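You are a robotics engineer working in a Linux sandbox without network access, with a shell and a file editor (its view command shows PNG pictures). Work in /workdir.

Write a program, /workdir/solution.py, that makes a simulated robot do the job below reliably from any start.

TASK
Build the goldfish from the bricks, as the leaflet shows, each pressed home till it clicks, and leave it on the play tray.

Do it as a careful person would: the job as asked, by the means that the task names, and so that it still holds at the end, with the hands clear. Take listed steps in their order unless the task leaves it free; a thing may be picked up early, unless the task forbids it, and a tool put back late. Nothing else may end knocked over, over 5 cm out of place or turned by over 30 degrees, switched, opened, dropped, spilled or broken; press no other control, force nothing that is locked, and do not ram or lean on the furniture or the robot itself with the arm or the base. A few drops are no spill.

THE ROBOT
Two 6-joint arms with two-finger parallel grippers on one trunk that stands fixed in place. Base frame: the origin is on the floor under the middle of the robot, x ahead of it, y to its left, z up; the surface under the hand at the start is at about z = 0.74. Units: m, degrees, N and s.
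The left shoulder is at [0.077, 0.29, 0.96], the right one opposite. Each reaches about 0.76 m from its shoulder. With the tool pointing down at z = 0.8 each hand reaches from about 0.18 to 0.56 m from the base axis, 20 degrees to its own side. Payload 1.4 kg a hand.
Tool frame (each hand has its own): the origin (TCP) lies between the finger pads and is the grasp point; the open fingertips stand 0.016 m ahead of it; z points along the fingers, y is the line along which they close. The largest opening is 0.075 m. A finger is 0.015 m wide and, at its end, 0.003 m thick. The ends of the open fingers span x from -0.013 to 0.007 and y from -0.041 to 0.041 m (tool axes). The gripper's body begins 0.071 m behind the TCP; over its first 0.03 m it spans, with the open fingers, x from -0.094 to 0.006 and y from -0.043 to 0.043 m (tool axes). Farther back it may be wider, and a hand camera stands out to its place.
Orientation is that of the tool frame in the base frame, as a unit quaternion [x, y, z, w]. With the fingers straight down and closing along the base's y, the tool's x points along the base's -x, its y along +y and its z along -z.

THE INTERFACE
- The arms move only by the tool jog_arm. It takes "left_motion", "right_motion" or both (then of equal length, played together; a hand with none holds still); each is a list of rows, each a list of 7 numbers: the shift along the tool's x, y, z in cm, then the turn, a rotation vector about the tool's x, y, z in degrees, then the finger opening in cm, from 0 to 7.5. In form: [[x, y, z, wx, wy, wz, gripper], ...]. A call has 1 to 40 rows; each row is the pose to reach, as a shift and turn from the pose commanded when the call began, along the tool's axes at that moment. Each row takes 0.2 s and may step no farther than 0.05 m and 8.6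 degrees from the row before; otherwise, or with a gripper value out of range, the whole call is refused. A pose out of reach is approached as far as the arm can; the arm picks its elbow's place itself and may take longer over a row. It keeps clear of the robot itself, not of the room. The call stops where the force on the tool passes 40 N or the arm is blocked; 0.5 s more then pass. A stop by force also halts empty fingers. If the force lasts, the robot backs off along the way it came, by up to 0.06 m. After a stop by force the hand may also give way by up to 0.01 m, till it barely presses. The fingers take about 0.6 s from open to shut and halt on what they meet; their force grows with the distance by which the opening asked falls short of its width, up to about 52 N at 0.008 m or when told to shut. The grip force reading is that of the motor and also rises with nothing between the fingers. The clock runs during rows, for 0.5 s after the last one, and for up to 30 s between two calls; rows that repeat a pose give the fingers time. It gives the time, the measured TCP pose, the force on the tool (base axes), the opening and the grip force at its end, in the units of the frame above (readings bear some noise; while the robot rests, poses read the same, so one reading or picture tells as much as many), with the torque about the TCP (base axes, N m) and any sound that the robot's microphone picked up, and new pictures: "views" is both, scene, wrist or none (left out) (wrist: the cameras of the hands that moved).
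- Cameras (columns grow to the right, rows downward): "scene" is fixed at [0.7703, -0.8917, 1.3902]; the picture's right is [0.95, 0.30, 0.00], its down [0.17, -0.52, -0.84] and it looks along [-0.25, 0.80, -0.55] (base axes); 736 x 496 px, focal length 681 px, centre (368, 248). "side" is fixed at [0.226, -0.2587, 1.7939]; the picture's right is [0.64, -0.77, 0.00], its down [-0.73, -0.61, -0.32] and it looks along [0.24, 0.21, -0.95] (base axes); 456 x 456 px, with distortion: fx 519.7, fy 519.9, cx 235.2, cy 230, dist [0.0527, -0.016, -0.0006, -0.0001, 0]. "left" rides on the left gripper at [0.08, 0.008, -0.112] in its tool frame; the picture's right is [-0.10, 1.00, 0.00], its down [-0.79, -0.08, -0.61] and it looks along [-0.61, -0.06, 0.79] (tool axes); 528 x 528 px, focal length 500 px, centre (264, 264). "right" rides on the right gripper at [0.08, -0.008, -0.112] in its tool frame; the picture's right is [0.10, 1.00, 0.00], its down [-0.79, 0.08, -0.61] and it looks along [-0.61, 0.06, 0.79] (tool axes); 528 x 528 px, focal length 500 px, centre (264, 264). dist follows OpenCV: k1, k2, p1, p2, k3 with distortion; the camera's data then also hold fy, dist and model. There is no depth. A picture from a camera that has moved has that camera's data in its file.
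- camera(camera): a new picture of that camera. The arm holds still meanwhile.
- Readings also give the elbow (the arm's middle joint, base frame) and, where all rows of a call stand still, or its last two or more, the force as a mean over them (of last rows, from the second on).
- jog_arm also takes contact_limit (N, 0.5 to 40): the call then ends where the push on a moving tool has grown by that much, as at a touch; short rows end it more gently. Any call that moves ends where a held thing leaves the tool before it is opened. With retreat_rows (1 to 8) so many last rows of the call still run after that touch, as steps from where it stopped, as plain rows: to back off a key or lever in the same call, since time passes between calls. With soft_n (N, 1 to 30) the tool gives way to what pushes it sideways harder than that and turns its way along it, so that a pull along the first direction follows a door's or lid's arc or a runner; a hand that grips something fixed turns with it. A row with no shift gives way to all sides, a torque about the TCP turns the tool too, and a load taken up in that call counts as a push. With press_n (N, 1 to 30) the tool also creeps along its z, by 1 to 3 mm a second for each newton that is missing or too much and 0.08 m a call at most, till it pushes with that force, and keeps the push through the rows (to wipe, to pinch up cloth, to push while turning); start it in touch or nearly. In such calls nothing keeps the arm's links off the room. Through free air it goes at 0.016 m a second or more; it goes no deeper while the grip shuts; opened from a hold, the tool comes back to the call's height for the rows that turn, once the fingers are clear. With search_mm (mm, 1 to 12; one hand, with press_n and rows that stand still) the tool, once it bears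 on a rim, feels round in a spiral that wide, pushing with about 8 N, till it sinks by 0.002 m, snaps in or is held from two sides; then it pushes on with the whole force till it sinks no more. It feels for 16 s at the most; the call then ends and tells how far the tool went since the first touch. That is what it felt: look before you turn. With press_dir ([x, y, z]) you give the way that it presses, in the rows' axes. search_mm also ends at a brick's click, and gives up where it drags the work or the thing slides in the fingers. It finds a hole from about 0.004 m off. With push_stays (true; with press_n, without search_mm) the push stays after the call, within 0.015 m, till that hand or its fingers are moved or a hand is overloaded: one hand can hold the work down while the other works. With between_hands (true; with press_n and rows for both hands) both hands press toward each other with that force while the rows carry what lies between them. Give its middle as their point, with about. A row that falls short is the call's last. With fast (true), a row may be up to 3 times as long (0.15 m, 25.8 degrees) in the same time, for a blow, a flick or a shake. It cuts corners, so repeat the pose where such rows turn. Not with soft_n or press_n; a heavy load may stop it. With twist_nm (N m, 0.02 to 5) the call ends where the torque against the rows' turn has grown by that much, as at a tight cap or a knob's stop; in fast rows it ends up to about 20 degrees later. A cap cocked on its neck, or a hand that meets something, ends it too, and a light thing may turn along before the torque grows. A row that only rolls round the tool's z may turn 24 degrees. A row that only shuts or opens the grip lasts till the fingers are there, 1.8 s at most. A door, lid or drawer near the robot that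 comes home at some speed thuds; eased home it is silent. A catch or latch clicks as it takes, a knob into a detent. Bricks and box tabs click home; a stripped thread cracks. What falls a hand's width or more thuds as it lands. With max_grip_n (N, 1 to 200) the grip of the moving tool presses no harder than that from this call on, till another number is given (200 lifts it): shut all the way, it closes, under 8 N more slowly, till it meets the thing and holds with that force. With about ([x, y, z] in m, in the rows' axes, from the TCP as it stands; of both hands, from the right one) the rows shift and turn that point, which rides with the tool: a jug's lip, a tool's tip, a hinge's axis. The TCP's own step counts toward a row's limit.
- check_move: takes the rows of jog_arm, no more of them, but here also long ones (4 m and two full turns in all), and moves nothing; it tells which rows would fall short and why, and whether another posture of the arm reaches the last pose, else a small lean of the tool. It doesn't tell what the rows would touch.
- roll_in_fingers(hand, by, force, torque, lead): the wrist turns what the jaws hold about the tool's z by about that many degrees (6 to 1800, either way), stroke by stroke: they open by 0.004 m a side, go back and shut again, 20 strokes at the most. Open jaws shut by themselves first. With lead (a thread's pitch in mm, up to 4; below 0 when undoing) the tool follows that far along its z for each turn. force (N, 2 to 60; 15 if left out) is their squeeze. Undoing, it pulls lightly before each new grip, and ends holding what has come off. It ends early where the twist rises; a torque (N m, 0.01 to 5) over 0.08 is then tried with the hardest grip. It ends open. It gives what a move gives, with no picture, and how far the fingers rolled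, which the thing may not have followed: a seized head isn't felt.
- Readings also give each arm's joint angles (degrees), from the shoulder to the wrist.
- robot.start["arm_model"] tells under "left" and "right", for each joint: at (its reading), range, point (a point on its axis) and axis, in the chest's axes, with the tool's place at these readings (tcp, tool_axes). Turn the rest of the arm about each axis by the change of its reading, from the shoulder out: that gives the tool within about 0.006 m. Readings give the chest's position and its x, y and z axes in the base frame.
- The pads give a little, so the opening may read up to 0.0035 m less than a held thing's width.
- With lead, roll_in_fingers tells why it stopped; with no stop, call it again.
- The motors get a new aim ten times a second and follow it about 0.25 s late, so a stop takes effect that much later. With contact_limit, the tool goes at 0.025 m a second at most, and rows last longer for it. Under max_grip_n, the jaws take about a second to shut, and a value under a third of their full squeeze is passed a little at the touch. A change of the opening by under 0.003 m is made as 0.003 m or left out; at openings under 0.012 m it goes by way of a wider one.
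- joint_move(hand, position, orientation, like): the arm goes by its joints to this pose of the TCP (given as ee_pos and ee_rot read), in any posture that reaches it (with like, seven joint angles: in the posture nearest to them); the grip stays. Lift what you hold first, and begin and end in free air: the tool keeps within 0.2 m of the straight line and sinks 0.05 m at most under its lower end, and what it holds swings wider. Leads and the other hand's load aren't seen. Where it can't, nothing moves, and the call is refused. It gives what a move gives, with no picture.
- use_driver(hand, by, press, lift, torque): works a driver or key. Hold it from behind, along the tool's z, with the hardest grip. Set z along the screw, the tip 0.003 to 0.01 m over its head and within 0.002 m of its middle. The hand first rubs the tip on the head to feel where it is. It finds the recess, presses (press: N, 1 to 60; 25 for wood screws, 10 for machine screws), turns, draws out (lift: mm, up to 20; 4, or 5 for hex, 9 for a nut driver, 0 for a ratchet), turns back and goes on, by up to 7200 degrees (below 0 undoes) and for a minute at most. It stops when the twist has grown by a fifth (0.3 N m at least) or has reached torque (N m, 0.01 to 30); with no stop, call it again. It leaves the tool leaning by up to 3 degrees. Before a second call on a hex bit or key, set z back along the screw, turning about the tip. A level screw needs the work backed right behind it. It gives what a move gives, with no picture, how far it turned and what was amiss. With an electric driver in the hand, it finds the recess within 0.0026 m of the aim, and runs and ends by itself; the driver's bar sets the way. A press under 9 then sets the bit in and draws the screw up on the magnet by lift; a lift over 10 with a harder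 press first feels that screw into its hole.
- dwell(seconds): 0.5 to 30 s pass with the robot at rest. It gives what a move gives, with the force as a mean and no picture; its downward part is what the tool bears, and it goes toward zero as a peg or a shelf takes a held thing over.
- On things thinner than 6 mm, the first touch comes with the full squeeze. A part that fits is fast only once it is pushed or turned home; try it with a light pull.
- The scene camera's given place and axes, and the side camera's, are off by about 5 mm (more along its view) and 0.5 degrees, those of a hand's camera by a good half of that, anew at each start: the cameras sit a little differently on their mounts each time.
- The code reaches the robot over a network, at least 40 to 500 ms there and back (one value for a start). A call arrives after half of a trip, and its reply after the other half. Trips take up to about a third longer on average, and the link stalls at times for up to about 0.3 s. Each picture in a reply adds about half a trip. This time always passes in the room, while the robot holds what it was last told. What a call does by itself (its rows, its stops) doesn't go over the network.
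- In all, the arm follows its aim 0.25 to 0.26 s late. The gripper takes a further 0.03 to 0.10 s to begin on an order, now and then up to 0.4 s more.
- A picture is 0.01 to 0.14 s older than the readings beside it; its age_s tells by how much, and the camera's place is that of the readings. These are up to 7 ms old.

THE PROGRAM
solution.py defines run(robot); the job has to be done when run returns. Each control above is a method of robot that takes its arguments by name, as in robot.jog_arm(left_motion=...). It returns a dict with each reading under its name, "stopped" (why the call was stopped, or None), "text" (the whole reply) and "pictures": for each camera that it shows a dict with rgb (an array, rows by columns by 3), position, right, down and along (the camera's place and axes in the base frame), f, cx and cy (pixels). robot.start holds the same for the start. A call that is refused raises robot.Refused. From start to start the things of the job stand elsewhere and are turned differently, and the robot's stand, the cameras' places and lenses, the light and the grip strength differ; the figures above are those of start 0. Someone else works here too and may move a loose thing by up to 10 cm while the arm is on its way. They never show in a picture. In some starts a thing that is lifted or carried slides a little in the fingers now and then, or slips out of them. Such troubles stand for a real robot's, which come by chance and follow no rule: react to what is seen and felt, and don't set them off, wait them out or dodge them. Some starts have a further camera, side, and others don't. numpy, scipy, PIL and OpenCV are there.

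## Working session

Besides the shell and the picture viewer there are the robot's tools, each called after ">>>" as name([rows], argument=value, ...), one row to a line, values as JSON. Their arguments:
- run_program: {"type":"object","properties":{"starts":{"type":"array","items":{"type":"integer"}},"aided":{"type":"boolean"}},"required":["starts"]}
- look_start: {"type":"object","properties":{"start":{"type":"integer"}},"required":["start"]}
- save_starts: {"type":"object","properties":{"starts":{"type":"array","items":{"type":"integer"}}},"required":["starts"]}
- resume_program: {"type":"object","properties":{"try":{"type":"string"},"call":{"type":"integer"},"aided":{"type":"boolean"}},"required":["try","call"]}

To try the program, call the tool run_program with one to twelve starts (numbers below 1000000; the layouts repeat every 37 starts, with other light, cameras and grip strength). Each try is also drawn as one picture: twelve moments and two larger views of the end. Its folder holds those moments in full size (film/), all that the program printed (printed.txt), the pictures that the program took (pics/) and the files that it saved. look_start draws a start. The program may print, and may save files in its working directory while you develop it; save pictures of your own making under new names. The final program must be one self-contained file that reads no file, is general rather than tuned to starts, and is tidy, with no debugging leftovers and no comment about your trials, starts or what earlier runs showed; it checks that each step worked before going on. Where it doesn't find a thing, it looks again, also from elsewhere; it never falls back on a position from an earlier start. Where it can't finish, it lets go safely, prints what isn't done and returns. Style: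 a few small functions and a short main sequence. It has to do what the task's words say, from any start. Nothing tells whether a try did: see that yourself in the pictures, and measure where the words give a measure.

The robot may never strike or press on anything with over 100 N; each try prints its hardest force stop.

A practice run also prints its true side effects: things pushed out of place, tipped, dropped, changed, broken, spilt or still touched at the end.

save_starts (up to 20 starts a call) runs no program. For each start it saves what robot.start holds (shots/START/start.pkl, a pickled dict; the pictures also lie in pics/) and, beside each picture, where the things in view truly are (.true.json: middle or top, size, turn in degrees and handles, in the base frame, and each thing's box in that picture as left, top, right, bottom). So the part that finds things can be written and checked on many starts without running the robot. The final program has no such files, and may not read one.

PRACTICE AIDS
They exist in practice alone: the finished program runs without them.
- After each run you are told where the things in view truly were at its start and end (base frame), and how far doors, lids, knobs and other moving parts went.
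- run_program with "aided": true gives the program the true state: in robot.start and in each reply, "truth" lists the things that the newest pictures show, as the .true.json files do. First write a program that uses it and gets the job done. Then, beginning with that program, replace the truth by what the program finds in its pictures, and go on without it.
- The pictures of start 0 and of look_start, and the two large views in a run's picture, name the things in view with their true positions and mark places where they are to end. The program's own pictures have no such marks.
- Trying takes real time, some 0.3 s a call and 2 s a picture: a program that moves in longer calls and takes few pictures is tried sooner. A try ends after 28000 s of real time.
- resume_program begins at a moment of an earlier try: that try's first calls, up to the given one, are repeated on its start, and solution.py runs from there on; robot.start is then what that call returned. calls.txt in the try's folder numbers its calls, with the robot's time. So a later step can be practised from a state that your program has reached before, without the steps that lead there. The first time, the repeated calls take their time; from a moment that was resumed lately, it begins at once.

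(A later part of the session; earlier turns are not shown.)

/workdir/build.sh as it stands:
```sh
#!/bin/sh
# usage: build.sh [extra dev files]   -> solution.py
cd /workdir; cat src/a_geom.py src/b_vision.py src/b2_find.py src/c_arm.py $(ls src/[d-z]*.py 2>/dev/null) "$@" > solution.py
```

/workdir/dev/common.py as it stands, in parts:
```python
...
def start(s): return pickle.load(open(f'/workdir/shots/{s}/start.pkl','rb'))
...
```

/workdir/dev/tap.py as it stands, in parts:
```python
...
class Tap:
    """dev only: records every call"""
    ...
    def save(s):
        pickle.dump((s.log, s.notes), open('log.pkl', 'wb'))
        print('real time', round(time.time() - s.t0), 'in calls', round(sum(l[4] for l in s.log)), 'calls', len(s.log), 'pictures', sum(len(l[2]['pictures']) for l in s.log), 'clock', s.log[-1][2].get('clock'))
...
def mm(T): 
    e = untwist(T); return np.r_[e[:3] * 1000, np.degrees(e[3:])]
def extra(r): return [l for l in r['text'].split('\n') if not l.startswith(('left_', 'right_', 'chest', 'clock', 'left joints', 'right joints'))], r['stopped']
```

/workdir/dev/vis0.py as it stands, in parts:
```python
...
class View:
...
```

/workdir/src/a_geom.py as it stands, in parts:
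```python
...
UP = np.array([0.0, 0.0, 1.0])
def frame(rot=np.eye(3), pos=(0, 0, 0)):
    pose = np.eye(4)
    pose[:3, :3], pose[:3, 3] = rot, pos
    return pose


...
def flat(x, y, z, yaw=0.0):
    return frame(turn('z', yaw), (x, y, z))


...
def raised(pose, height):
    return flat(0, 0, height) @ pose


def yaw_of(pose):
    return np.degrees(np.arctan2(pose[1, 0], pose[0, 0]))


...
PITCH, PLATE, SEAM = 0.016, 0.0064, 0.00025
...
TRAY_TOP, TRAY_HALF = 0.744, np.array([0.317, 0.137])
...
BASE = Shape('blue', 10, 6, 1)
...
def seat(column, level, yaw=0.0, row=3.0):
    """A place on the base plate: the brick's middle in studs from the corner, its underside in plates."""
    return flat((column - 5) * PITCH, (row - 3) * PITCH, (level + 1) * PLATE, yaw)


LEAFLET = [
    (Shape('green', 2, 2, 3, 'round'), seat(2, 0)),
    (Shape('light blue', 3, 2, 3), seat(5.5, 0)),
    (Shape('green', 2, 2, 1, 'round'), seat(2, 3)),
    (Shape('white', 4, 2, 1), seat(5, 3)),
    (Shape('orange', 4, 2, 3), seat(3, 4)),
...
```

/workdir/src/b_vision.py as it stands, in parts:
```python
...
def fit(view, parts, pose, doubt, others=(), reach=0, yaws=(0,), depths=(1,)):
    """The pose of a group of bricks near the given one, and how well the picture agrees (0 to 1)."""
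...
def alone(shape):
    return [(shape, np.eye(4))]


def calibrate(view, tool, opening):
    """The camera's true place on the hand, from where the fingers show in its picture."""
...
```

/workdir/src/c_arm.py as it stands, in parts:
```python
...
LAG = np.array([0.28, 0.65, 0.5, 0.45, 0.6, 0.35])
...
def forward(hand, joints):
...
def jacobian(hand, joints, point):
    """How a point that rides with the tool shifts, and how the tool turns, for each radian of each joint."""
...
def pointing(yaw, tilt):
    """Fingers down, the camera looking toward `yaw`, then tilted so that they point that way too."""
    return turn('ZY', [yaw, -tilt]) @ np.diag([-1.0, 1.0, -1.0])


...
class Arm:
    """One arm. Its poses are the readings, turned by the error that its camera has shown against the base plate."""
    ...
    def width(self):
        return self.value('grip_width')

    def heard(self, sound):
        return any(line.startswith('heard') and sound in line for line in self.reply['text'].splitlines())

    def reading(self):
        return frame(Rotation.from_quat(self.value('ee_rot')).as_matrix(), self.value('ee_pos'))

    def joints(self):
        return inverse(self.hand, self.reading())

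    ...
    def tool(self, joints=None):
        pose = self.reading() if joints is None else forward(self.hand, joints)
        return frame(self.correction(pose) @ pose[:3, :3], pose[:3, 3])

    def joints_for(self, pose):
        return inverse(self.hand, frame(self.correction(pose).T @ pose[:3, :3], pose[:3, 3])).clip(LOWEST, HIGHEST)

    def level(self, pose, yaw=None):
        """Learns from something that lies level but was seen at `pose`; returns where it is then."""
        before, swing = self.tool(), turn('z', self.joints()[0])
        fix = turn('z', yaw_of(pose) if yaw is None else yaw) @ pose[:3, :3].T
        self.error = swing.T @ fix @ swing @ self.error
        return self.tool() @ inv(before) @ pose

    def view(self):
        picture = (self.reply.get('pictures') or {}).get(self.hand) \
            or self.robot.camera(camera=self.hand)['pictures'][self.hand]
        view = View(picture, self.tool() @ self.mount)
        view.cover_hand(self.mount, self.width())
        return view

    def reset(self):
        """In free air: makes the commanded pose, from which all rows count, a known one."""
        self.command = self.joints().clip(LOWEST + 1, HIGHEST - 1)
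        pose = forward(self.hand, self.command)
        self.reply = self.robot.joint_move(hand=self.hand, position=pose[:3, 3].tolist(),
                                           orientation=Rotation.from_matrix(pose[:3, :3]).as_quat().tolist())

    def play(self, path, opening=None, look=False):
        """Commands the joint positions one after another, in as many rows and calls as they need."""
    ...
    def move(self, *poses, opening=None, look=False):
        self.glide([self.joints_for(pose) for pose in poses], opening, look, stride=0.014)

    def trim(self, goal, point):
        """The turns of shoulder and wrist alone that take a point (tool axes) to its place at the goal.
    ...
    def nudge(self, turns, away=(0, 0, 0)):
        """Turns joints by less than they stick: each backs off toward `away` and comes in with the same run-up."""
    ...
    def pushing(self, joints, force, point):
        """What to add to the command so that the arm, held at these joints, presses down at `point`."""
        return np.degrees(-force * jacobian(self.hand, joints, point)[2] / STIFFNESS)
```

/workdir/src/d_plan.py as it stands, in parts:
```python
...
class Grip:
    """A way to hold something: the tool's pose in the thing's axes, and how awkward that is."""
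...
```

```bash
cd /workdir && cat runs/009_start29/printed.txt | cut -c1-420 | head -70; sed -n 1,200p dev/x3.py | tail -55
```

```text
[  78.46   -5.45 -109.57  -30.73  -27.91   81.09] 0.7783408331784581
base [455.96  17.93 743.19   0.    -0.    87.69] 0.6869701061946765
orange 2x3 brick
seen [ 538.19 -198.12  742.27   -0.37    0.05   89.15] 0.6403602501886773
seen [ 538.36 -198.75  742.49   -0.12    0.26   89.06] 0.6133695548894298
closed True 0.0307 55.0 ([], None)
held [-0.14 -0.04 -0.68  0.13  0.33  0.03] 0.5967215885647971
held [-0.09 -0.01 -0.86  0.04  0.46 -0.07] 0.5994917212026507
base [456.49  16.72 743.77  -0.     0.    87.34] (0.59, 0.7)
 offset (0, 3, 0)
  hover False 6 [-0.42 -0.36  7.6   0.03 -0.1  -0.1 ] (0.61, 0.68)
  F 2 [-0.28  1.95  4.66 -0.28 -0.04 -0.25] (0.6, 0.68) slip [ 0.06 -0.06 -0.09 -0.17  0.08 -0.07] base [0.01 0.55 0.07] [-4.83, -3.44, 3.75] ([], None) 24
  F 6 [-0.32  2.    4.56 -0.35  0.23 -0.14] (0.6, 0.68) slip [-0.03  0.03  0.03  0.1   0.05  0.06] base [0.29 0.27 0.02] [0.61, 1.33, 9.9] ([], None) 25
  F 12 [-0.33  1.99  4.53 -0.53  0.22 -0.08] (0.59, 0.67) slip [-0.02  0.    0.01  0.01  0.02  0.03] base [-0.68  0.56  0.06] [-2.33, -1.61, 13.81] ([], None) 26
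  F 20 [-0.39  1.96  4.63 -0.69  0.27 -0.1 ] (0.6, 0.68) slip [-0.06 -0.04  0.08 -0.05  0.02 -0.04] base [-0.43  0.58  0.05] [-0.58, -0.24, 21.44] ([], None) 27
  F 28 [-1.05  1.66 -0.66 -0.25  0.53 -0.25] (0.59, 0.16) slip [ 0.11  0.03 -0.05  0.06 -0.21  0.05] base [-2.4   3.4   0.18] [-3.88, -2.37, 30.19] ([], None) 28
orange 2x2 brick
seen [ 416.13 -185.38  741.82   -0.23    0.26   83.49] 0.6346698750817787
seen [ 416.33 -185.19  742.41   -0.09    0.33   83.6 ] 0.640323806159704
closed True 0.0307 55.1 ([], None)
held [ 0.21 -0.1   0.25 -0.04  0.23 -0.09] 0.5591450597789899
held [0.21 0.06 0.08 0.2  0.5  0.13] 0.5894159401400311
base [456.72  17.16 743.27   0.     0.    87.52] (0.6, 0.64)
 offset (3, 0, 0)
  hover True 2 [-0.86  0.06  5.51  0.09  0.09 -0.26] (0.6, 0.53)
  hover False 6 [ 1.57 -1.27  8.48 -0.16 -0.03  0.23] (0.62, 0.55)
  hover True 4 [1.07 0.63 7.38 0.09 0.08 0.05] (0.61, 0.53)
  hover True 5 [-1.39 -1.39  8.06  0.01  0.03 -0.13] (0.61, 0.54)
  hover False 6 [-1.2   3.89  5.69  0.5   0.47  0.17] (0.61, 0.55)
  F 2 [ 2.6   0.28  4.61 -0.09  0.15 -0.07] (0.59, 0.52) slip [ 0.04 -0.04 -0.06 -0.13  0.04 -0.05] base [ 0.17 -0.01 -0.08] [-1.79, -0.52, 3.14] ([], None) 73
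  F 6 [2.5  0.46 4.74 0.21 0.1  0.27] (0.6, 0.53) slip [-0.11  0.17  0.15  0.32 -0.04  0.32] base [0.06 0.65 0.07] [1.53, 1.15, 9.37] ([], None) 74
  F 12 [2.54 0.44 4.65 0.33 0.29 0.34] (0.6, 0.52) slip [ 0.05  0.   -0.08  0.01  0.07  0.08] base [-0.58  0.29  0.03] [-4.5, -0.78, 13.99] ([], None) 75
  F 20 [ 2.57  0.33  4.63 -0.24  0.2   0.03] (0.61, 0.53) slip [ 0.04 -0.12 -0.06 -0.24  0.05 -0.32] base [-1.48  2.41 -0.01] [2.21, 2.09, 23.41] ([], None) 76
  F 28 [ 2.53  0.3   4.51 -0.19  0.86 -0.11] (0.6, 0.48) slip [-0.02 -0.03  0.05 -0.06  0.   -0.09] base [-1.51  2.03  0.  ] [-0.08, 1.64, 28.63] ([], None) 77
 offset (2, 0, 0)
  hover False 6 [ 0.37  1.88  9.22 -0.71 -0.36 -0.03] (0.61, 0.25)
  hover False 6 [-0.25 -1.25  4.83  0.68 -0.26  0.66] (0.59, 0.49)
  hover False 6 [-1.22  0.2   5.18  0.01  0.38 -0.47] (0.62, 0.53)
  hover False 6 [ 0.32 -0.31  7.14 -0.09  0.09  0.  ] (0.62, 0.53)
  F 2 [ 2.24 -0.42  4.86 -0.31 -0.03  0.1 ] (0.61, 0.52) slip [-0.09 -0.01  0.12 -0.05 -0.03 -0.  ] base [-0.98 -0.07 -0.02] [0.95, 0.54, 4.87] ([], None) 109
  F 6 [ 2.36 -0.45  4.72 -0.31 -0.   -0.04] (0.61, 0.52) slip [ 0.09 -0.02 -0.09 -0.01  0.   -0.14] base [0.22 0.28 0.01] [1.29, 0.94, 9.82] ([], None) 110
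  F 12 [ 2.26 -0.47  4.74 -0.24  0.16 -0.18] (0.62, 0.52) slip [-0.07 -0.03  0.06 -0.05  0.06 -0.12] base [-1.08  0.39 -0.04] [-1.1, -0.21, 15.19] ([], None) 111
  F 20 [ 2.29 -0.49  4.75 -0.45  0.1  -0.17] (0.61, 0.52) slip [ 0.   -0.01 -0.01 -0.03  0.03  0.03] base [-0.44  1.28  0.02] [0.7, 1.1, 23.46] ([], None) 112
  F 28 [ 1.28 -1.09  1.88 -0.55  1.21 -1.34] (0.62, 0.26) slip [ 0.01  0.08 -0.04  0.23  0.13  0.18] base [-1.55  5.11  1.24] [1.04, 1.06, 29.49] ([], None) 113
 offset (1, 0, 0)
  hover False 6 [-0.38  4.28 11.78  0.23  0.58  0.37] (0.62, 0.21)
  hover False 6 [ 1.24 -1.23  6.56 -0.63 -0.88  0.23] (0.59, 0.38)
  hover True 5 [ 0.99  0.84  4.88  1.56 -0.25  1.18] (0.6, 0.52)
  hover True 3 [-1.9  -0.19  4.62  0.22  0.04 -0.65] (0.61, 0.52)
  hover False 6 [ 0.16 -0.3   6.61  0.12 -0.05  0.2 ] (0.62, 0.53)
  F 2 [ 0.33  0.89  4.64  0.04  0.12 -0.31] (0.62, 0.52) slip [ 0.07 -0.06 -0.04 -0.06 -0.06 -0.14] base [-0.51  0.13  0.04] [1.19, 0.66, 7.56] ([], None) 148
  F 6 [ 0.34  0.97  4.6   0.15  0.17 -0.23] (0.63, 0.53) slip [ 0.02  0.11 -0.03  0.2   0.01  0.2 ] base [-0.49  0.08 -0.05] [1.42, 0.91, 11.06] ([], None) 149
  F 12 [ 0.29  0.88  4.63 -0.15  0.24 -0.42] (0.62, 0.52) slip [-0.03 -0.07  0.01 -0.18  0.06 -0.11] base [-0.74  0.29 -0.09] [-2.59, -0.83, 15.37] ([], None) 150
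  F 20 [ 0.32  0.8   4.59 -0.33  0.32 -0.61] (0.62, 0.53) slip [ 0.01 -0.08 -0.01 -0.13  0.04 -0.19] base [-0.6   0.9   0.09] [0.15, 1.12, 23.41] ([], None) 151
  F 28 [-0.73  0.2   1.54  0.49  1.27 -1.19] (0.61, 0.28) slip [-0.02  0.19  0.03  0.35 -0.02  0.47] base [-1.8   5.07  1.02] [-2.72, -0.81, 29.74] ([], None) 152
 offset (0, 0, 0)
  hover False 6 [-1.24  4.42  9.65 -0.11  0.15 -0.21] (0.62, 0.22)
  hover False 6 [ 2.8  -1.99  5.15 -0.59 -0.6   0.77] (0.61, 0.45)
  hover True 1 [ 0.44  0.53  4.67  0.27 -0.    0.3 ] (0.62, 0.52)
  hover False 6 [-1.18 -0.1   6.38  0.11  0.25 -0.03] (0.62, 0.51)
  hover False 6 [-0.29 -1.21  7.9   0.07  0.15  0.04] (0.63, 0.52)
  F 2 [-1.38  0.4   4.47  0.06  0.08 -0.19] (0.62, 0.51) slip [ 0.09  0.01 -0.07  0.02 -0.06 -0.02] base [0.9  0.99 0.05] [-1.93, -1.45, 3.94] ([], None) 186
  F 6 [-1.37  0.37  4.47  0.01  0.04 -0.34] (0.61, 0.51) slip [ 0.   -0.04  0.01 -0.04 -0.02 -0.08] base [-0.52  0.34  0.08] [-1.21, -1.1, 9.9] ([], None) 187
  F 12 [-1.37  0.22  4.48 -0.23  0.03 -0.67] (0.62, 0.52) slip [ 0.01 -0.14 -0.01 -0.23 -0.   -0.32] base [-0.15  0.15  0.  ] [-0.6, -1.08, 15.64] ([], None) 188
  F 20 [-1.33  0.32  4.42  0.05  0.15 -0.58] (0.61, 0.52) slip [ 0.04  0.09 -0.04  0.12 -0.01  0.18] base [-0.26  0.9   0.12] [-2.61, -1.77, 23.46] ([], None) 189
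  F 28 [-1.26  0.41  0.24 -0.09 -0.27 -0.38] (0.62, 0.25) slip [-0.01  0.06  0.06  0.12 -0.11  0.14] base [-2.79  4.13 -0.02] [0.16, -0.49, 28.68] ([], None) 190
yellow 2x4 plate
seen [ 475.13 -205.53  742.03   -0.03    0.22   86.59] 0.6086482678833908
seen [ 474.97 -206.02  741.85    0.15    0.25   86.54] 0.57460765610721
closed True 0.0307 55.1 ([], None)
def attempt(a, shape, held, parts, base, place, offset, forces):
    goal = place @ flat(offset[0], offset[1], 0, offset[2])
    a.move(raised(base @ goal, 0.03) @ inv(held), raised(base @ goal, 0.008) @ inv(held))
    for k in range(5):
        n = len(a.robot.log)
        ok = a.settle(raised(base @ goal, 0.007) @ inv(held), 0.0005)
        n = len(a.robot.log) - n
        held, base, m = observe(a, shape, held, parts, base)
        e = mm(inv(base @ goal) @ a.tool() @ held); print('  hover', ok, n, e, m)
        if norm(e[:2]) < 0.6: break
    q0 = a.joints()
    tool = base @ goal @ inv(held)
    q = a.joints_for(tool); travel = q - q0
    for F in forces:
        qq = a.pushing(q, -F * UP, (base @ goal)[:3, 3]) + LAG * np.clip(travel / .3, -1, 1)
        last = inverse(a.hand, a.command)
        a.play([last + (qq - last) * k / 5 for k in (1, 2, 3, 4, 5, 5, 5)], look=True)
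        old = base
        held2, base, m = observe(a, shape, held, parts, base)
        e = mm(inv(base @ place) @ a.tool() @ held2)
        print('  F', F, e, m, 'slip', mm(inv(held) @ held2), 'base', mm(inv(old) @ base)[[0, 1, 5]], a.value('mean force'), extra(a.reply), len(a.robot.log) - 1)
        held = held2
        if 'click' in a.reply['text']: break
    done = e[2] < 0.6
    q = a.joints(); a.play([q, q])
    if done:
        a.play([q] * 4, opening=min(a.width() + 0.012, 0.075))
    a.move(raised(a.tool(), 0.04))
    return done, held, base
def run(robot):
    robot = Tap(robot)
    try:
        t = time.time()
        a = Arm(robot, 'right'); print(mm(a.mount), a.mount_merit)
        base = flat(0.458, 0.015, TRAY_TOP, 88); parts = alone(BASE)
        a.move(frame(pointing(90, 10), (0.45, 0.0, 0.84)), look=True)
        base, m = fit(a.view(), parts, base, [.01] * 3 + [.1] * 3, reach=50, yaws=(-3, 0, 3), depths=(.97, 1, 1.03))
        base = a.level(base); print('base', mm(base), m)
        jobs = [(LEAFLET[5][0], flat(.538, -.198, TRAY_TOP, 90), seat(5.5, 0), 0.008, [(0, 3, 0), (0, 2, 0), (0, 1, 0), (0, 0, 0)]),
                (LEAFLET[10][0], flat(.417, -.187, TRAY_TOP, 84), seat(2, 0), 0.008, [(3, 0, 0), (2, 0, 0), (1, 0, 0), (0, 0, 0)]),
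                (LEAFLET[6][0], flat(.475, -.206, TRAY_TOP, 87), seat(5, 3), 0.0012, [(0, 0, 5), (0, 0, 3), (0, 0, 0), (0, 0, 0)]),
                (LEAFLET[2][0], flat(.481, -.127, TRAY_TOP, 89), seat(2, 3), 0.0012, [(1.5, 1.5, 0), (1, 1, 0), (0, 0, 0)])]
        for shape, guess, place, depth, offsets in jobs:
            print(shape.name)
            held = pick(a, shape, guess, 0, 10, depth, 0.05)
            a.move(raised(base @ place, 0.05) @ inv(held), look=True)
            held, base, m = observe(a, shape, held, parts, base, True); base = a.level(base); print('base', mm(base), m)
            for o in offsets:
                print(' offset', o)
                done, held, base = attempt(a, shape, held, parts, base, place, (o[0] / 1000, o[1] / 1000, o[2]), (2, 6, 12, 20, 28))
                if done: parts.append((shape, place)); break
            else: break
        print('real time', time.time() - t)
    finally:
        robot.save()
```

```bash
cd /workdir && cat > dev/x5.py <<'EOF'
def pick(a, shape, guess, grip):
    pose = guess
    a.move(raised(a.tool(), 0.03), raised(pose @ grip.pose, 0.08), raised(pose @ grip.pose, 0.035), opening=grip.wide, look=True)
    pose, m = fit(a.view(), alone(shape), pose, [.01, .01, .005, .02, .02, .1], reach=50, yaws=(-4, 0, 4), depths=(.97, 1, 1.03))
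    pose = flat(*pose[:3, 3], yaw_of(pose))
    a.move(raised(pose @ grip.pose, 0.012), look=True)
    pose, m = fit(a.view(), alone(shape), pose, [.005, .005, .005, .02, .02, .1], reach=15)
    pose = flat(*pose[:3, 3], yaw_of(pose))
    a.move(pose @ grip.pose)
    a.play([a.command] * 4, opening=0.0)
    held = inv(a.tool()) @ pose
    a.move(raised(a.tool(), 0.06), look=True)
    pose, m = fit(a.view(), alone(shape), a.tool() @ held, [.003] * 3 + [.03] * 3, reach=15)
    held = inv(a.tool()) @ pose
    print('held', mm(grip.pose @ held), m)
    return held
def observe(a, shape, held, parts, base):
    v = a.view()
    brick, m1 = fit(v, alone(shape), a.tool() @ held, [.002] * 3 + [.03] * 3, reach=8)
    b, m2 = fit(v, parts, base, [.01] * 3 + [.1] * 3, [(shape, brick)], reach=30, yaws=(-2, 0, 2))
    if m2 < 0.52:
        b, m2 = max([(b, m2)] + [fit(v, parts, b @ flat(i * PITCH, j * PITCH, 0), [.01] * 3 + [.1] * 3, [(shape, brick)], reach=10) for i in (-1, 0, 1) for j in (-1, 0, 1)], key=lambda h: h[1])
    if min(m1, m2) < 0.38: raise RuntimeError(f'lost {m1} {m2}')
    return inv(a.tool()) @ brick, b, (round(m1, 2), round(m2, 2))
def run(robot):
    robot = Tap(robot)
    try:
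        truth = {t['name']: t for t in (robot.start['truth']['things'] if isinstance(robot.start['truth'], dict) else robot.start['truth'])}
        def at(name): t = truth[name]; return flat(*t['centre'][:2], TRAY_TOP, t['yaw'] % 180)
        a = Arm(robot, 'right')
        a.mount, m = calibrate(View(robot.start['pictures']['right']), a.reading(), a.width()); print(mm(a.mount), m)
        before = a.reading(); a.reset(); print('reset', mm(inv(before) @ a.reading()), extra(a.reply))
        base = at('blue base plate'); parts = alone(BASE)
        a.move(frame(pointing(90, 10), (0.45, 0.0, 0.84)), look=True)
        base, m = fit(a.view(), parts, base, [.01] * 3 + [.1] * 3, reach=50, yaws=(-3, 0, 3), depths=(.97, 1, 1.03))
        base = a.level(base, yaw_of(at('blue base plate'))); print('base', mm(base), m)
        jobs = [(LEAFLET[5][0], 'orange two-by-three brick', seat(5.5, 0), .008), (LEAFLET[10][0], 'orange two-by-two brick', seat(2, 0), .008),
                (LEAFLET[6][0], 'yellow two-by-four building plate', seat(5, 3), .0012), (LEAFLET[2][0], 'green round plate', seat(2, 3), .0012)]
        for n, (shape, name, place, depth) in enumerate(jobs):
            held = pick(a, shape, at(name), Grip(0, 9, (0, 0, depth), .0315, 0))
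            a.move(raised(base @ place, 0.06) @ inv(held), raised(base @ place, 0.03) @ inv(held), look=True)
            S = dict(held=held, base=base)
            def report(tag):
                old = S['base']
                S['held'], S['base'], m = observe(a, shape, S['held'], parts, S['base'])
                rel = inv(S['base'] @ place) @ a.tool() @ S['held']
                print(len(robot.log) - 1, tag, mm(rel), m, 'base', mm(inv(old) @ S['base'])[[0, 1, 5]], a.reply.get('right_mean force'), extra(a.reply), round(robot.log[-1][4], 1), a.reply['clock'])
                return mm(rel)
            report('hover')
            goal = lambda z: raised(S['base'] @ place, z / 1000) @ inv(S['held'])
            for attempt in range(3):
                a.move(goal(8), look=True); report('near')
                q = a.joints_for(goal(4.5)); point = (S['base'] @ place)[:3, 3]
                end = q + a.pushing(q, 2.5, point) + LAG * np.clip((q - a.joints()) / .3, -1, 1); last = a.command
                a.play([last + (end - last) * s for s in (.3, .6, 1, 1, 1)], look=True); report('land')
                J = jacobian('right', q, a.reading()[:3, 3])[:3]; d = J @ a.pushing(q, 1, point); d /= norm(d)
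                if n % 2: d = -UP
                a.reply = robot.jog_arm(right_motion=[[0] * 7] * 2, press_n=22, search_mm=3, press_dir=list(forward('right', a.command)[:3, :3].T @ d), views='wrist')
                print('dir', d); e = report('search')
                done = e[2] < 1.6
                up = forward('right', a.command)[:3, :3].T @ UP
                g = 4.2 if done else 0
                a.reply = robot.jog_arm(right_motion=[[0] * 6 + [0]] * 2); print('after', a.reply.get('right_mean force'))
                a.reply = robot.jog_arm(right_motion=[[0] * 6 + [g]] * 2 + [[*(up * k), 0, 0, 0, g] for k in (1, 2, 3)]); a.opening = g / 100
                a.reset(); report('up') if not done else None
                if done: break
            if not done: break
            parts.append((shape, place)); base = S['base']
    except Exception:
        traceback.print_exc(file=__import__('sys').stdout)
    finally:
        robot.save()
EOF
./build.sh dev/tap.py dev/x5.py && python -c "import solution"
```

```text
(no output)
```

>>> run_program(starts=[29,66,103], aided=true)

```text
start 29: the program ran to its end; ended at 75 s after 18 calls; force stops 0; side effects: goldfish is still touched; picture: runs/012_start29/film.png
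truly, at the start (base frame, m): play tray top [0.525, 0.013, 0.744], turned -93.0 degrees; blue base plate middle [0.458, 0.015, 0.749], turned 88.0 degrees; light blue two-by-three brick middle [0.612, 0.029, 0.756], turned -94.0 degrees; green round brick middle [0.42, -0.12, 0.756], turned -92.0 degrees; white two-by-four building plate middle [0.502, 0.277, 0.749], turned -90.0 degrees; green round plate middle [0.481, -0.127, 0.749], turned 89.0 degrees; orange two-by-four brick middle [0.562, 0.275, 0.756], turned 88.0 degrees; orange two-by-three brick middle [0.538, -0.198, 0.756], turned 90.0 degrees; yellow two-by-four building plate middle [0.475, -0.206, 0.749], turned 87.0 degrees; orange two-by-three building plate middle [0.616, 0.107, 0.749], turned -94.0 degrees; orange two-by-four building plate middle [0.624, 0.269, 0.749], turned -92.0 degrees; orange two-by-two brick middle [0.417, -0.187, 0.756], turned -96.0 degrees; orange two-by-two sloped brick middle [0.539, -0.131, 0.756], turned -95.0 degrees; red two-by-two sloped brick middle [0.5, 0.2, 0.756], turned 84.0 degrees; white one-by-two brick middle [0.433, 0.3, 0.756], turned -96.0 degrees; black round brick middle [0.429, 0.243, 0.756], turned 89.0 degrees
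truly, at the end (base frame, m): play tray top [0.525, 0.013, 0.744], turned -93.0 degrees; blue base plate middle [0.456, 0.017, 0.749], turned 89.0 degrees; light blue two-by-three brick middle [0.612, 0.029, 0.756], turned -94.0 degrees; green round brick middle [0.42, -0.12, 0.756], turned -92.0 degrees; white two-by-four building plate middle [0.502, 0.277, 0.749], turned -90.0 degrees; green round plate middle [0.481, -0.127, 0.749], turned 89.0 degrees; orange two-by-four brick middle [0.562, 0.275, 0.756], turned 88.0 degrees; orange two-by-three brick middle [0.456, 0.025, 0.763], turned 89.0 degrees; yellow two-by-four building plate middle [0.475, -0.206, 0.749], turned 87.0 degrees; orange two-by-three building plate middle [0.616, 0.107, 0.749], turned -94.0 degrees; orange two-by-four building plate middle [0.624, 0.269, 0.749], turned -92.0 degrees; orange two-by-two brick middle [0.417, -0.187, 0.756], turned -96.0 degrees; orange two-by-two sloped brick middle [0.54, -0.131, 0.756], turned -95.0 degrees; red two-by-two sloped brick middle [0.5, 0.2, 0.756], turned 84.0 degrees; white one-by-two brick middle [0.433, 0.3, 0.756], turned -96.0 degrees; black round brick middle [0.429, 0.243, 0.756], turned 89.0 degrees
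[  78.46   -5.45 -109.57  -30.73  -27.91   81.09] 0.7783408331784581
reset [-0.1 -0.1 -0.  -0.  -0.   0. ] ([], None)
base [455.73  17.71 743.59   0.    -0.    88.  ] 0.6899771806759077
held [-0.69 -0.08 -0.8   0.05  0.46 -0.15] 0.5990315344562609
8 hover [-1.53  4.15 25.99  0.98  0.55  0.53] (0.58, 0.69) base [-0.33 -0.49 -0.19] None ([], None) 6.5 27.6
9 near [-0.93  1.67  7.02  0.21  0.06  0.07] (0.6, 0.68) base [-0.21  0.33 -0.14] None ([], None) 2.2 29.2
10 land [-0.29  0.03  3.76  0.07 -0.06  0.08] (0.6, 0.68) base [ 0.12 -0.15  0.2 ] [0.33, -0.25, 2.13] ([], None) 5.3 30.9
dir [-0.37 -0.28 -0.89]
11 search [-0.15 -0.04  1.7  -2.86 -1.52  0.11] (0.58, 0.67) base [-1.45 -0.91 -0.07] [0.34, 0.84, 10.16] (['the right tool went since the first touch: [-0.0009, -0.0006, -0.0017]'], None) 67.7 48.7
after [1.46, 2.31, 9.71]
15 up [-0.14 -0.06  1.65 -2.92 -1.38  0.09] (0.57, 0.67) base [1.12 0.77 0.16] None ([], None) 0.7 52.3
16 near [-0.18 -0.12  1.76 -2.98 -1.77 -0.02] (0.58, 0.67) base [0.81 0.96 0.14] None ([], None) 4.3 54.3
17 land [-0.19 -0.12  1.79 -1.77 -0.95 -0.11] (0.6, 0.67) base [0.19 0.57 0.12] [-3.92, -2.75, 0.54] ([], None) 4.9 56.5
dir [-0.28 -0.23 -0.93]
Traceback (most recent call last):
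  File "solution.py", line 942, in run
    print('dir', d); e = report('search')
                         ~~~~~~^^^^^^^^^^
  File "solution.py", line 928, in report
    S['held'], S['base'], m = observe(a, shape, S['held'], parts, S['base'])
                              ~~~~~~~^^^^^^^^^^^^^^^^^^^^^^^^^^^^^^^^^^^^^^^
  File "solution.py", line 906, in observe
    if min(m1, m2) < 0.38: raise RuntimeError(f'lost {m1} {m2}')
                           ^^^^^^^^^^^^^^^^^^^^^^^^^^^^^^^^^^^^^
RuntimeError: lost 0.5792751718805212 0.3748734508860495
real time 201 in calls 198 calls 19 pictures 16 clock 75.1

start 66: the program ran to its end; ended at 103 s after 29 calls; force stops 0; side effects: goldfish is still touched; picture: runs/012_start66/film.png
truly, at the start (base frame, m): play tray top [0.525, 0.013, 0.744], turned -93.0 degrees; blue base plate middle [0.458, 0.015, 0.749], turned 88.0 degrees; light blue two-by-three brick middle [0.612, 0.029, 0.756], turned -94.0 degrees; green round brick middle [0.42, -0.12, 0.756], turned -92.0 degrees; white two-by-four building plate middle [0.502, 0.277, 0.749], turned -90.0 degrees; green round plate middle [0.481, -0.127, 0.749], turned 89.0 degrees; orange two-by-four brick middle [0.562, 0.275, 0.756], turned 88.0 degrees; orange two-by-three brick middle [0.538, -0.198, 0.756], turned 90.0 degrees; yellow two-by-four building plate middle [0.475, -0.206, 0.749], turned 87.0 degrees; orange two-by-three building plate middle [0.616, 0.107, 0.749], turned -94.0 degrees; orange two-by-four building plate middle [0.624, 0.269, 0.749], turned -92.0 degrees; orange two-by-two brick middle [0.417, -0.187, 0.756], turned -96.0 degrees; orange two-by-two sloped brick middle [0.539, -0.131, 0.756], turned -95.0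 degrees; red two-by-two sloped brick middle [0.5, 0.2, 0.756], turned 84.0 degrees; white one-by-two brick middle [0.433, 0.3, 0.756], turned -96.0 degrees; black round brick middle [0.429, 0.243, 0.756], turned 89.0 degrees
truly, at the end (base frame, m): play tray top [0.525, 0.013, 0.744], turned -93.0 degrees; blue base plate middle [0.459, 0.015, 0.749], turned 88.0 degrees; light blue two-by-three brick middle [0.612, 0.029, 0.756], turned -94.0 degrees; green round brick middle [0.42, -0.12, 0.756], turned -92.0 degrees; white two-by-four building plate middle [0.502, 0.277, 0.749], turned -90.0 degrees; green round plate middle [0.482, -0.127, 0.749], turned 89.0 degrees; orange two-by-four brick middle [0.562, 0.275, 0.756], turned 88.0 degrees; orange two-by-three brick middle [0.452, 0.02, 0.766], turned 87.0 degrees; yellow two-by-four building plate middle [0.476, -0.206, 0.749], turned 87.0 degrees; orange two-by-three building plate middle [0.617, 0.107, 0.749], turned -94.0 degrees; orange two-by-four building plate middle [0.625, 0.269, 0.749], turned -92.0 degrees; orange two-by-two brick middle [0.417, -0.186, 0.756], turned -96.0 degrees; orange two-by-two sloped brick middle [0.54, -0.131, 0.756], turned -95.0 degrees; red two-by-two sloped brick middle [0.5, 0.2, 0.756], turned 84.0 degrees; white one-by-two brick middle [0.433, 0.3, 0.756], turned -96.0 degrees; black round brick middle [0.429, 0.243, 0.756], turned 89.0 degrees
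[  82.79   -8.71 -113.2   -30.66  -27.78   81.14] 0.8860507084462045
reset [-0.1   0.1  -0.    0.11 -0.   -0.  ] ([], None)
base [455.76  18.02 742.96  -0.     0.    88.  ] 0.6864142670151768
held [ 0.94 -0.04  1.08 -0.06  0.76 -0.16] 0.6046514865671063
8 hover [-1.16  0.43 31.95  0.2   0.61  0.16] (0.61, 0.7) base [-0.48 -0.19 -0.08] None ([], None) 6.4 27.8
9 near [-0.82  0.74  8.52  0.07 -0.09  0.11] (0.63, 0.69) base [0.51 0.29 0.08] None ([], None) 2.1 29.4
10 land [-1.4   1.49  4.82  0.4   0.08  0.11] (0.62, 0.68) base [ 0.01  0.08 -0.16] [-2.08, -1.3, 3.39] ([], None) 4.0 31.2
dir [-0.37 -0.3  -0.88]
11 search [-1.28  0.78  4.99 -1.86 -0.93 -0.71] (0.62, 0.69) base [-0.56 -0.39  0.06] [-0.7, -0.16, 10.4] (['the right tool went since the first touch: [0.0001, 0.0, 0.0]'], None) 52.7 49.0
after [-3.08, -2.77, 8.66]
15 up [-7.2   7.18  4.82 -0.24  0.59 -0.42] (0.62, 0.68) base [ 0.02 -0.52 -0.02] None ([], None) 0.6 52.6
16 near [ 0.9  -0.07  8.8  -0.49 -0.11  0.09] (0.62, 0.69) base [-1.01 -0.66 -0.14] None ([], None) 3.0 54.5
17 land [-0.5   2.37  4.79  0.25  0.38  0.13] (0.61, 0.69) base [-0.4  -0.21 -0.05] [-2.33, -1.86, 2.84] ([], None) 3.3 56.3
dir [-0.37 -0.3  -0.88]
18 search [-0.58  1.98  4.83 -1.12 -0.7  -0.98] (0.63, 0.69) base [2.06 2.08 0.3 ] [-0.53, 0.32, 10.41] (['the right tool went since the first touch: [0.0002, -0.0003, 0.0]'], None) 56.4 74.3
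after [-3.42, -2.99, 9.18]
22 up [-6.54  8.86  5.6   0.76  0.87 -0.51] (0.61, 0.68) base [-0.65 -1.4  -0.09] None ([], None) 0.5 77.9
23 near [ 1.87  0.16 11.55 -0.49 -0.29  0.06] (0.62, 0.69) base [-1.55 -0.5  -0.16] None ([], None) 2.1 79.6
24 land [0.27 2.21 4.83 0.44 0.36 0.11] (0.62, 0.69) base [ 0.15 -0.52 -0.11] [-4.37, -2.73, 2.75] ([], None) 4.1 81.4
dir [-0.37 -0.3  -0.88]
25 search [ 0.29  1.47  5.11 -1.19 -0.35 -1.13] (0.62, 0.68) base [2.11 2.11 0.3 ] [-0.75, 0.2, 10.45] (['the right tool went since the first touch: [0.0003, -0.0001, 0.0002]'], None) 54.8 99.0
after [-2.63, -2.75, 9.36]
29 up [-4.33  6.83  4.87 -0.08  0.71 -0.8 ] (0.61, 0.68) base [-0.1  -1.32 -0.01] None ([], None) 0.6 102.6
real time 238 in calls 234 calls 30 pictures 21 clock None

start 103: the program ran to its end; ended at 288 s after 78 calls; force stops 0; side effects: none; picture: runs/012_start103/film.png
truly, at the start (base frame, m): play tray top [0.525, 0.013, 0.744], turned -93.0 degrees; blue base plate middle [0.458, 0.015, 0.749], turned 88.0 degrees; light blue two-by-three brick middle [0.612, 0.029, 0.756], turned -94.0 degrees; green round brick middle [0.42, -0.12, 0.756], turned -92.0 degrees; white two-by-four building plate middle [0.501, 0.277, 0.749], turned -90.0 degrees; green round plate middle [0.481, -0.127, 0.749], turned 89.0 degrees; orange two-by-four brick middle [0.562, 0.275, 0.756], turned 88.0 degrees; orange two-by-three brick middle [0.538, -0.198, 0.756], turned 90.0 degrees; yellow two-by-four building plate middle [0.475, -0.206, 0.749], turned 87.0 degrees; orange two-by-three building plate middle [0.616, 0.107, 0.749], turned -94.0 degrees; orange two-by-four building plate middle [0.624, 0.269, 0.749], turned -92.0 degrees; orange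 two-by-two brick middle [0.417, -0.186, 0.756], turned -96.0 degrees; orange two-by-two sloped brick middle [0.539, -0.131, 0.756], turned -95.0 degrees; red two-by-two sloped brick middle [0.5, 0.2, 0.756], turned 84.0 degrees; white one-by-two brick middle [0.433, 0.3, 0.756], turned -96.0 degrees; black round brick middle [0.429, 0.243, 0.756], turned 89.0 degrees
truly, at the end (base frame, m): play tray top [0.525, 0.013, 0.744], turned -93.0 degrees; blue base plate middle [0.435, 0.0, 0.749], turned 87.0 degrees; light blue two-by-three brick middle [0.612, 0.029, 0.756], turned -94.0 degrees; green round brick middle [0.42, -0.12, 0.756], turned -92.0 degrees; white two-by-four building plate middle [0.502, 0.277, 0.749], turned -90.0 degrees; green round plate middle [0.433, -0.048, 0.775], turned 87.0 degrees; orange two-by-four brick middle [0.562, 0.275, 0.756], turned 88.0 degrees; orange two-by-three brick middle [0.436, 0.008, 0.762], turned 87.0 degrees; yellow two-by-four building plate middle [0.435, -0.001, 0.775], turned 87.0 degrees; orange two-by-three building plate middle [0.617, 0.107, 0.749], turned -94.0 degrees; orange two-by-four building plate middle [0.625, 0.269, 0.749], turned -92.0 degrees; orange two-by-two brick middle [0.433, -0.048, 0.762], turned -93.0 degrees; orange two-by-two sloped brick middle [0.54, -0.131, 0.756], turned -95.0 degrees; red two-by-two sloped brick middle [0.5, 0.2, 0.756], turned 84.0 degrees; white one-by-two brick middle [0.433, 0.3, 0.756], turned -96.0 degrees; black round brick middle [0.43, 0.243, 0.756], turned 89.0 degrees
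 0.42  4.75  0.1  -0.01  0.01] (0.61, 0.67) base [-0.64 -0.02  0.05] [-0.34, -0.12, 3.98] ([], None) 6.1 168.7
dir [-0.39 -0.31 -0.87]
49 search [-0.67  0.3   2.5  -3.81 -3.26  0.09] (0.57, 0.67) base [-1.31 -0.83 -0.02] [0.98, 0.71, 10.19] (['the right tool went since the first touch: [-0.001, -0.001, -0.0023]'], None) 75.4 186.6
after [2.57, 2.71, 10.21]
53 up [-0.58  0.28  2.44 -3.7  -3.2   0.08] (0.58, 0.67) base [ 0.8  -0.24  0.08] None ([], None) 1.7 191.0
54 near [-0.69  0.3   2.59 -3.57 -3.13  0.15] (0.61, 0.66) base [0.24 1.37 0.08] None ([], None) 9.7 193.9
55 land [-0.37  0.04  3.17  2.14  0.95  0.03] (0.62, 0.65) base [-0.46  0.17  0.02] [-4.34, -2.91, 0.44] ([], None) 13.8 196.6
dir [-0.28 -0.23 -0.93]
56 search [-1.08 -0.06  1.4   0.8  -0.2  -0.24] (0.61, 0.66) base [2.11 1.23 0.34] [0.82, 0.27, 9.58] (['the right tool went since the first touch: [-0.0006, -0.0008, -0.0024]'], None) 85.1 215.2
after [2.16, 1.16, 10.04]
held [ 1.13  0.08 -0.17  0.43  0.27  0.21] 0.5819384661872715
65 hover [-0.63  2.92 29.23  0.24  0.3   0.02] (0.59, 0.65) base [-1.21 -1.6   0.12] None ([], None) 4.6 237.1
66 near [ 0.11  1.73 10.9   0.22  0.29  0.16] (0.59, 0.63) base [-1.61 -1.37 -0.23] None ([], None) 2.5 239.1
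67 land [-1.5   3.9   3.6   0.66  0.48  0.25] (0.57, 0.63) base [-0.2   0.31 -0.1 ] [-1.71, -0.39, 4.79] ([], None) 4.8 241.3
dir [-0. -0. -1.]
68 search [-0.03  2.56  2.98 -2.39 -2.2  -0.9 ] (0.58, 0.62) base [2.12 1.64 0.21] [-0.85, 0.14, 9.71] (['the right tool went since the first touch: [0.0006, 0.0005, -0.0006]'], None) 73.6 259.6
after [1.55, 0.9, 10.02]
72 up [-9.46 14.24  3.19  0.13 -0.45 -0.88] (0.57, 0.63) base [ 0.06 -0.63  0.15] None ([], None) 1.5 264.0
73 near [ 0.64 -0.65  9.11 -0.37  0.   -0.22] (0.58, 0.63) base [-1.31 -0.49 -0.06] None ([], None) 5.7 266.5
74 land [0.14 1.25 3.07 0.14 0.06 0.26] (0.57, 0.63) base [-0.01 -0.44 -0.21] [-0.04, 0.04, 5.02] ([], None) 4.9 268.7
dir [-0. -0. -1.]
75 search [ 0.66  0.03 -0.65  0.14  0.19  0.05] (0.56, 0.62) base [-0.99 -0.24  0.03] [-1.83, -0.93, 9.77] (['the right tool went since the first touch: [0.0013, 0.0002, -0.0036]', 'heard: click', 'stopped in row 2 (right hand): it sank and bears again, or is held from two sides; the commanded pose is now the measured one'], 'stopped in row 2 (right hand): it sank and bears again, or is held from two sides; the commanded pose is now the measured one') 61.9 282.8
after [0.4, 0.41, 0.02]
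real time 809 in calls 800 calls 79 pictures 49 clock 287.5
```

```bash
cd /workdir && python - <<'EOF'
s=open('dev/x5.py').read()
i=s.index("            for attempt in range(3):"); j=s.index("            if not done: break")
new='''            done = False
            for attempt, off in enumerate([(3, 0), (0, 3), (-3, 0)] + [(0, 0)] * 4):
                goal = lambda z: S['base'] @ place @ flat(off[0] / 1000, off[1] / 1000, z / 1000) @ inv(S['held'])
                print('target', off)
                a.move(goal(7), look=True); report('near')
                for k in range(7):
                    turns, drop, aside = a.trim(goal(4), S['held'][:3, 3])
                    print('      turns', turns, 'drop', round(drop * 1000, 2), 'aside', round(aside * 1000, 2))
                    if aside < 0.0003 and drop < 0.006: break
                    turns[1] *= (drop - 0.0025) / drop
                    q = a.joints(); a.nudge(turns); print('      moved', a.joints() - q, 'asked', turns, 'lead', a.command - a.joints()); report('nudge')
                q = a.joints(); point = (S['base'] @ place)[:3, 3]
                touch = a.command.copy(); touch[1] = q[1] + turns[1] + LAG[1] + 0.5; last = a.command
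                a.play([last + (touch - last) * s for s in (.4, .7, 1, 1)], look=True); print('      moved', a.joints() - q); report('TOUCH')
                q = a.joints(); last = a.command; end = q + a.pushing(q, 7, point) + (0, LAG[1], 0, 0, 0, 0)
                a.play([last + (end - last) * s for s in (.3, .6, 1, 1)], look=True); e = report('PROBE')
                if e[2] < 3.4:
                    for F in (15, 25, 32):
                        q = a.joints_for(goal(0)); last = a.command; end = q + a.pushing(q, F, point) + (0, LAG[1], 0, 0, 0, 0)
                        a.play([last + (end - last) * s for s in (.3, .6, 1, 1)], look=True); e = report(f'PRESS {F}')
                        if a.heard('click'): done = True; break
                q = a.joints(); last = a.command
                a.play([last + (q - last) * s for s in (.5, 1)])
                if done: a.play([q] * 2, opening=0.04)
                a.move(raised(a.tool(), 0.02))
                if done: break
'''
s=s[:i]+new+s[j:]
s=s.replace("    return inv(a.tool()) @ brick, b,", "    ray = brick[:3, 3] - v.pose[:3, 3]; brick = frame(pos=ray / norm(ray) * 0.00065) @ brick\n    return inv(a.tool()) @ brick, b,")
open('dev/x6.py','w').write(s)
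EOF
./build.sh dev/tap.py dev/x6.py && python -c "import solution"
```

```text
(no output)
```

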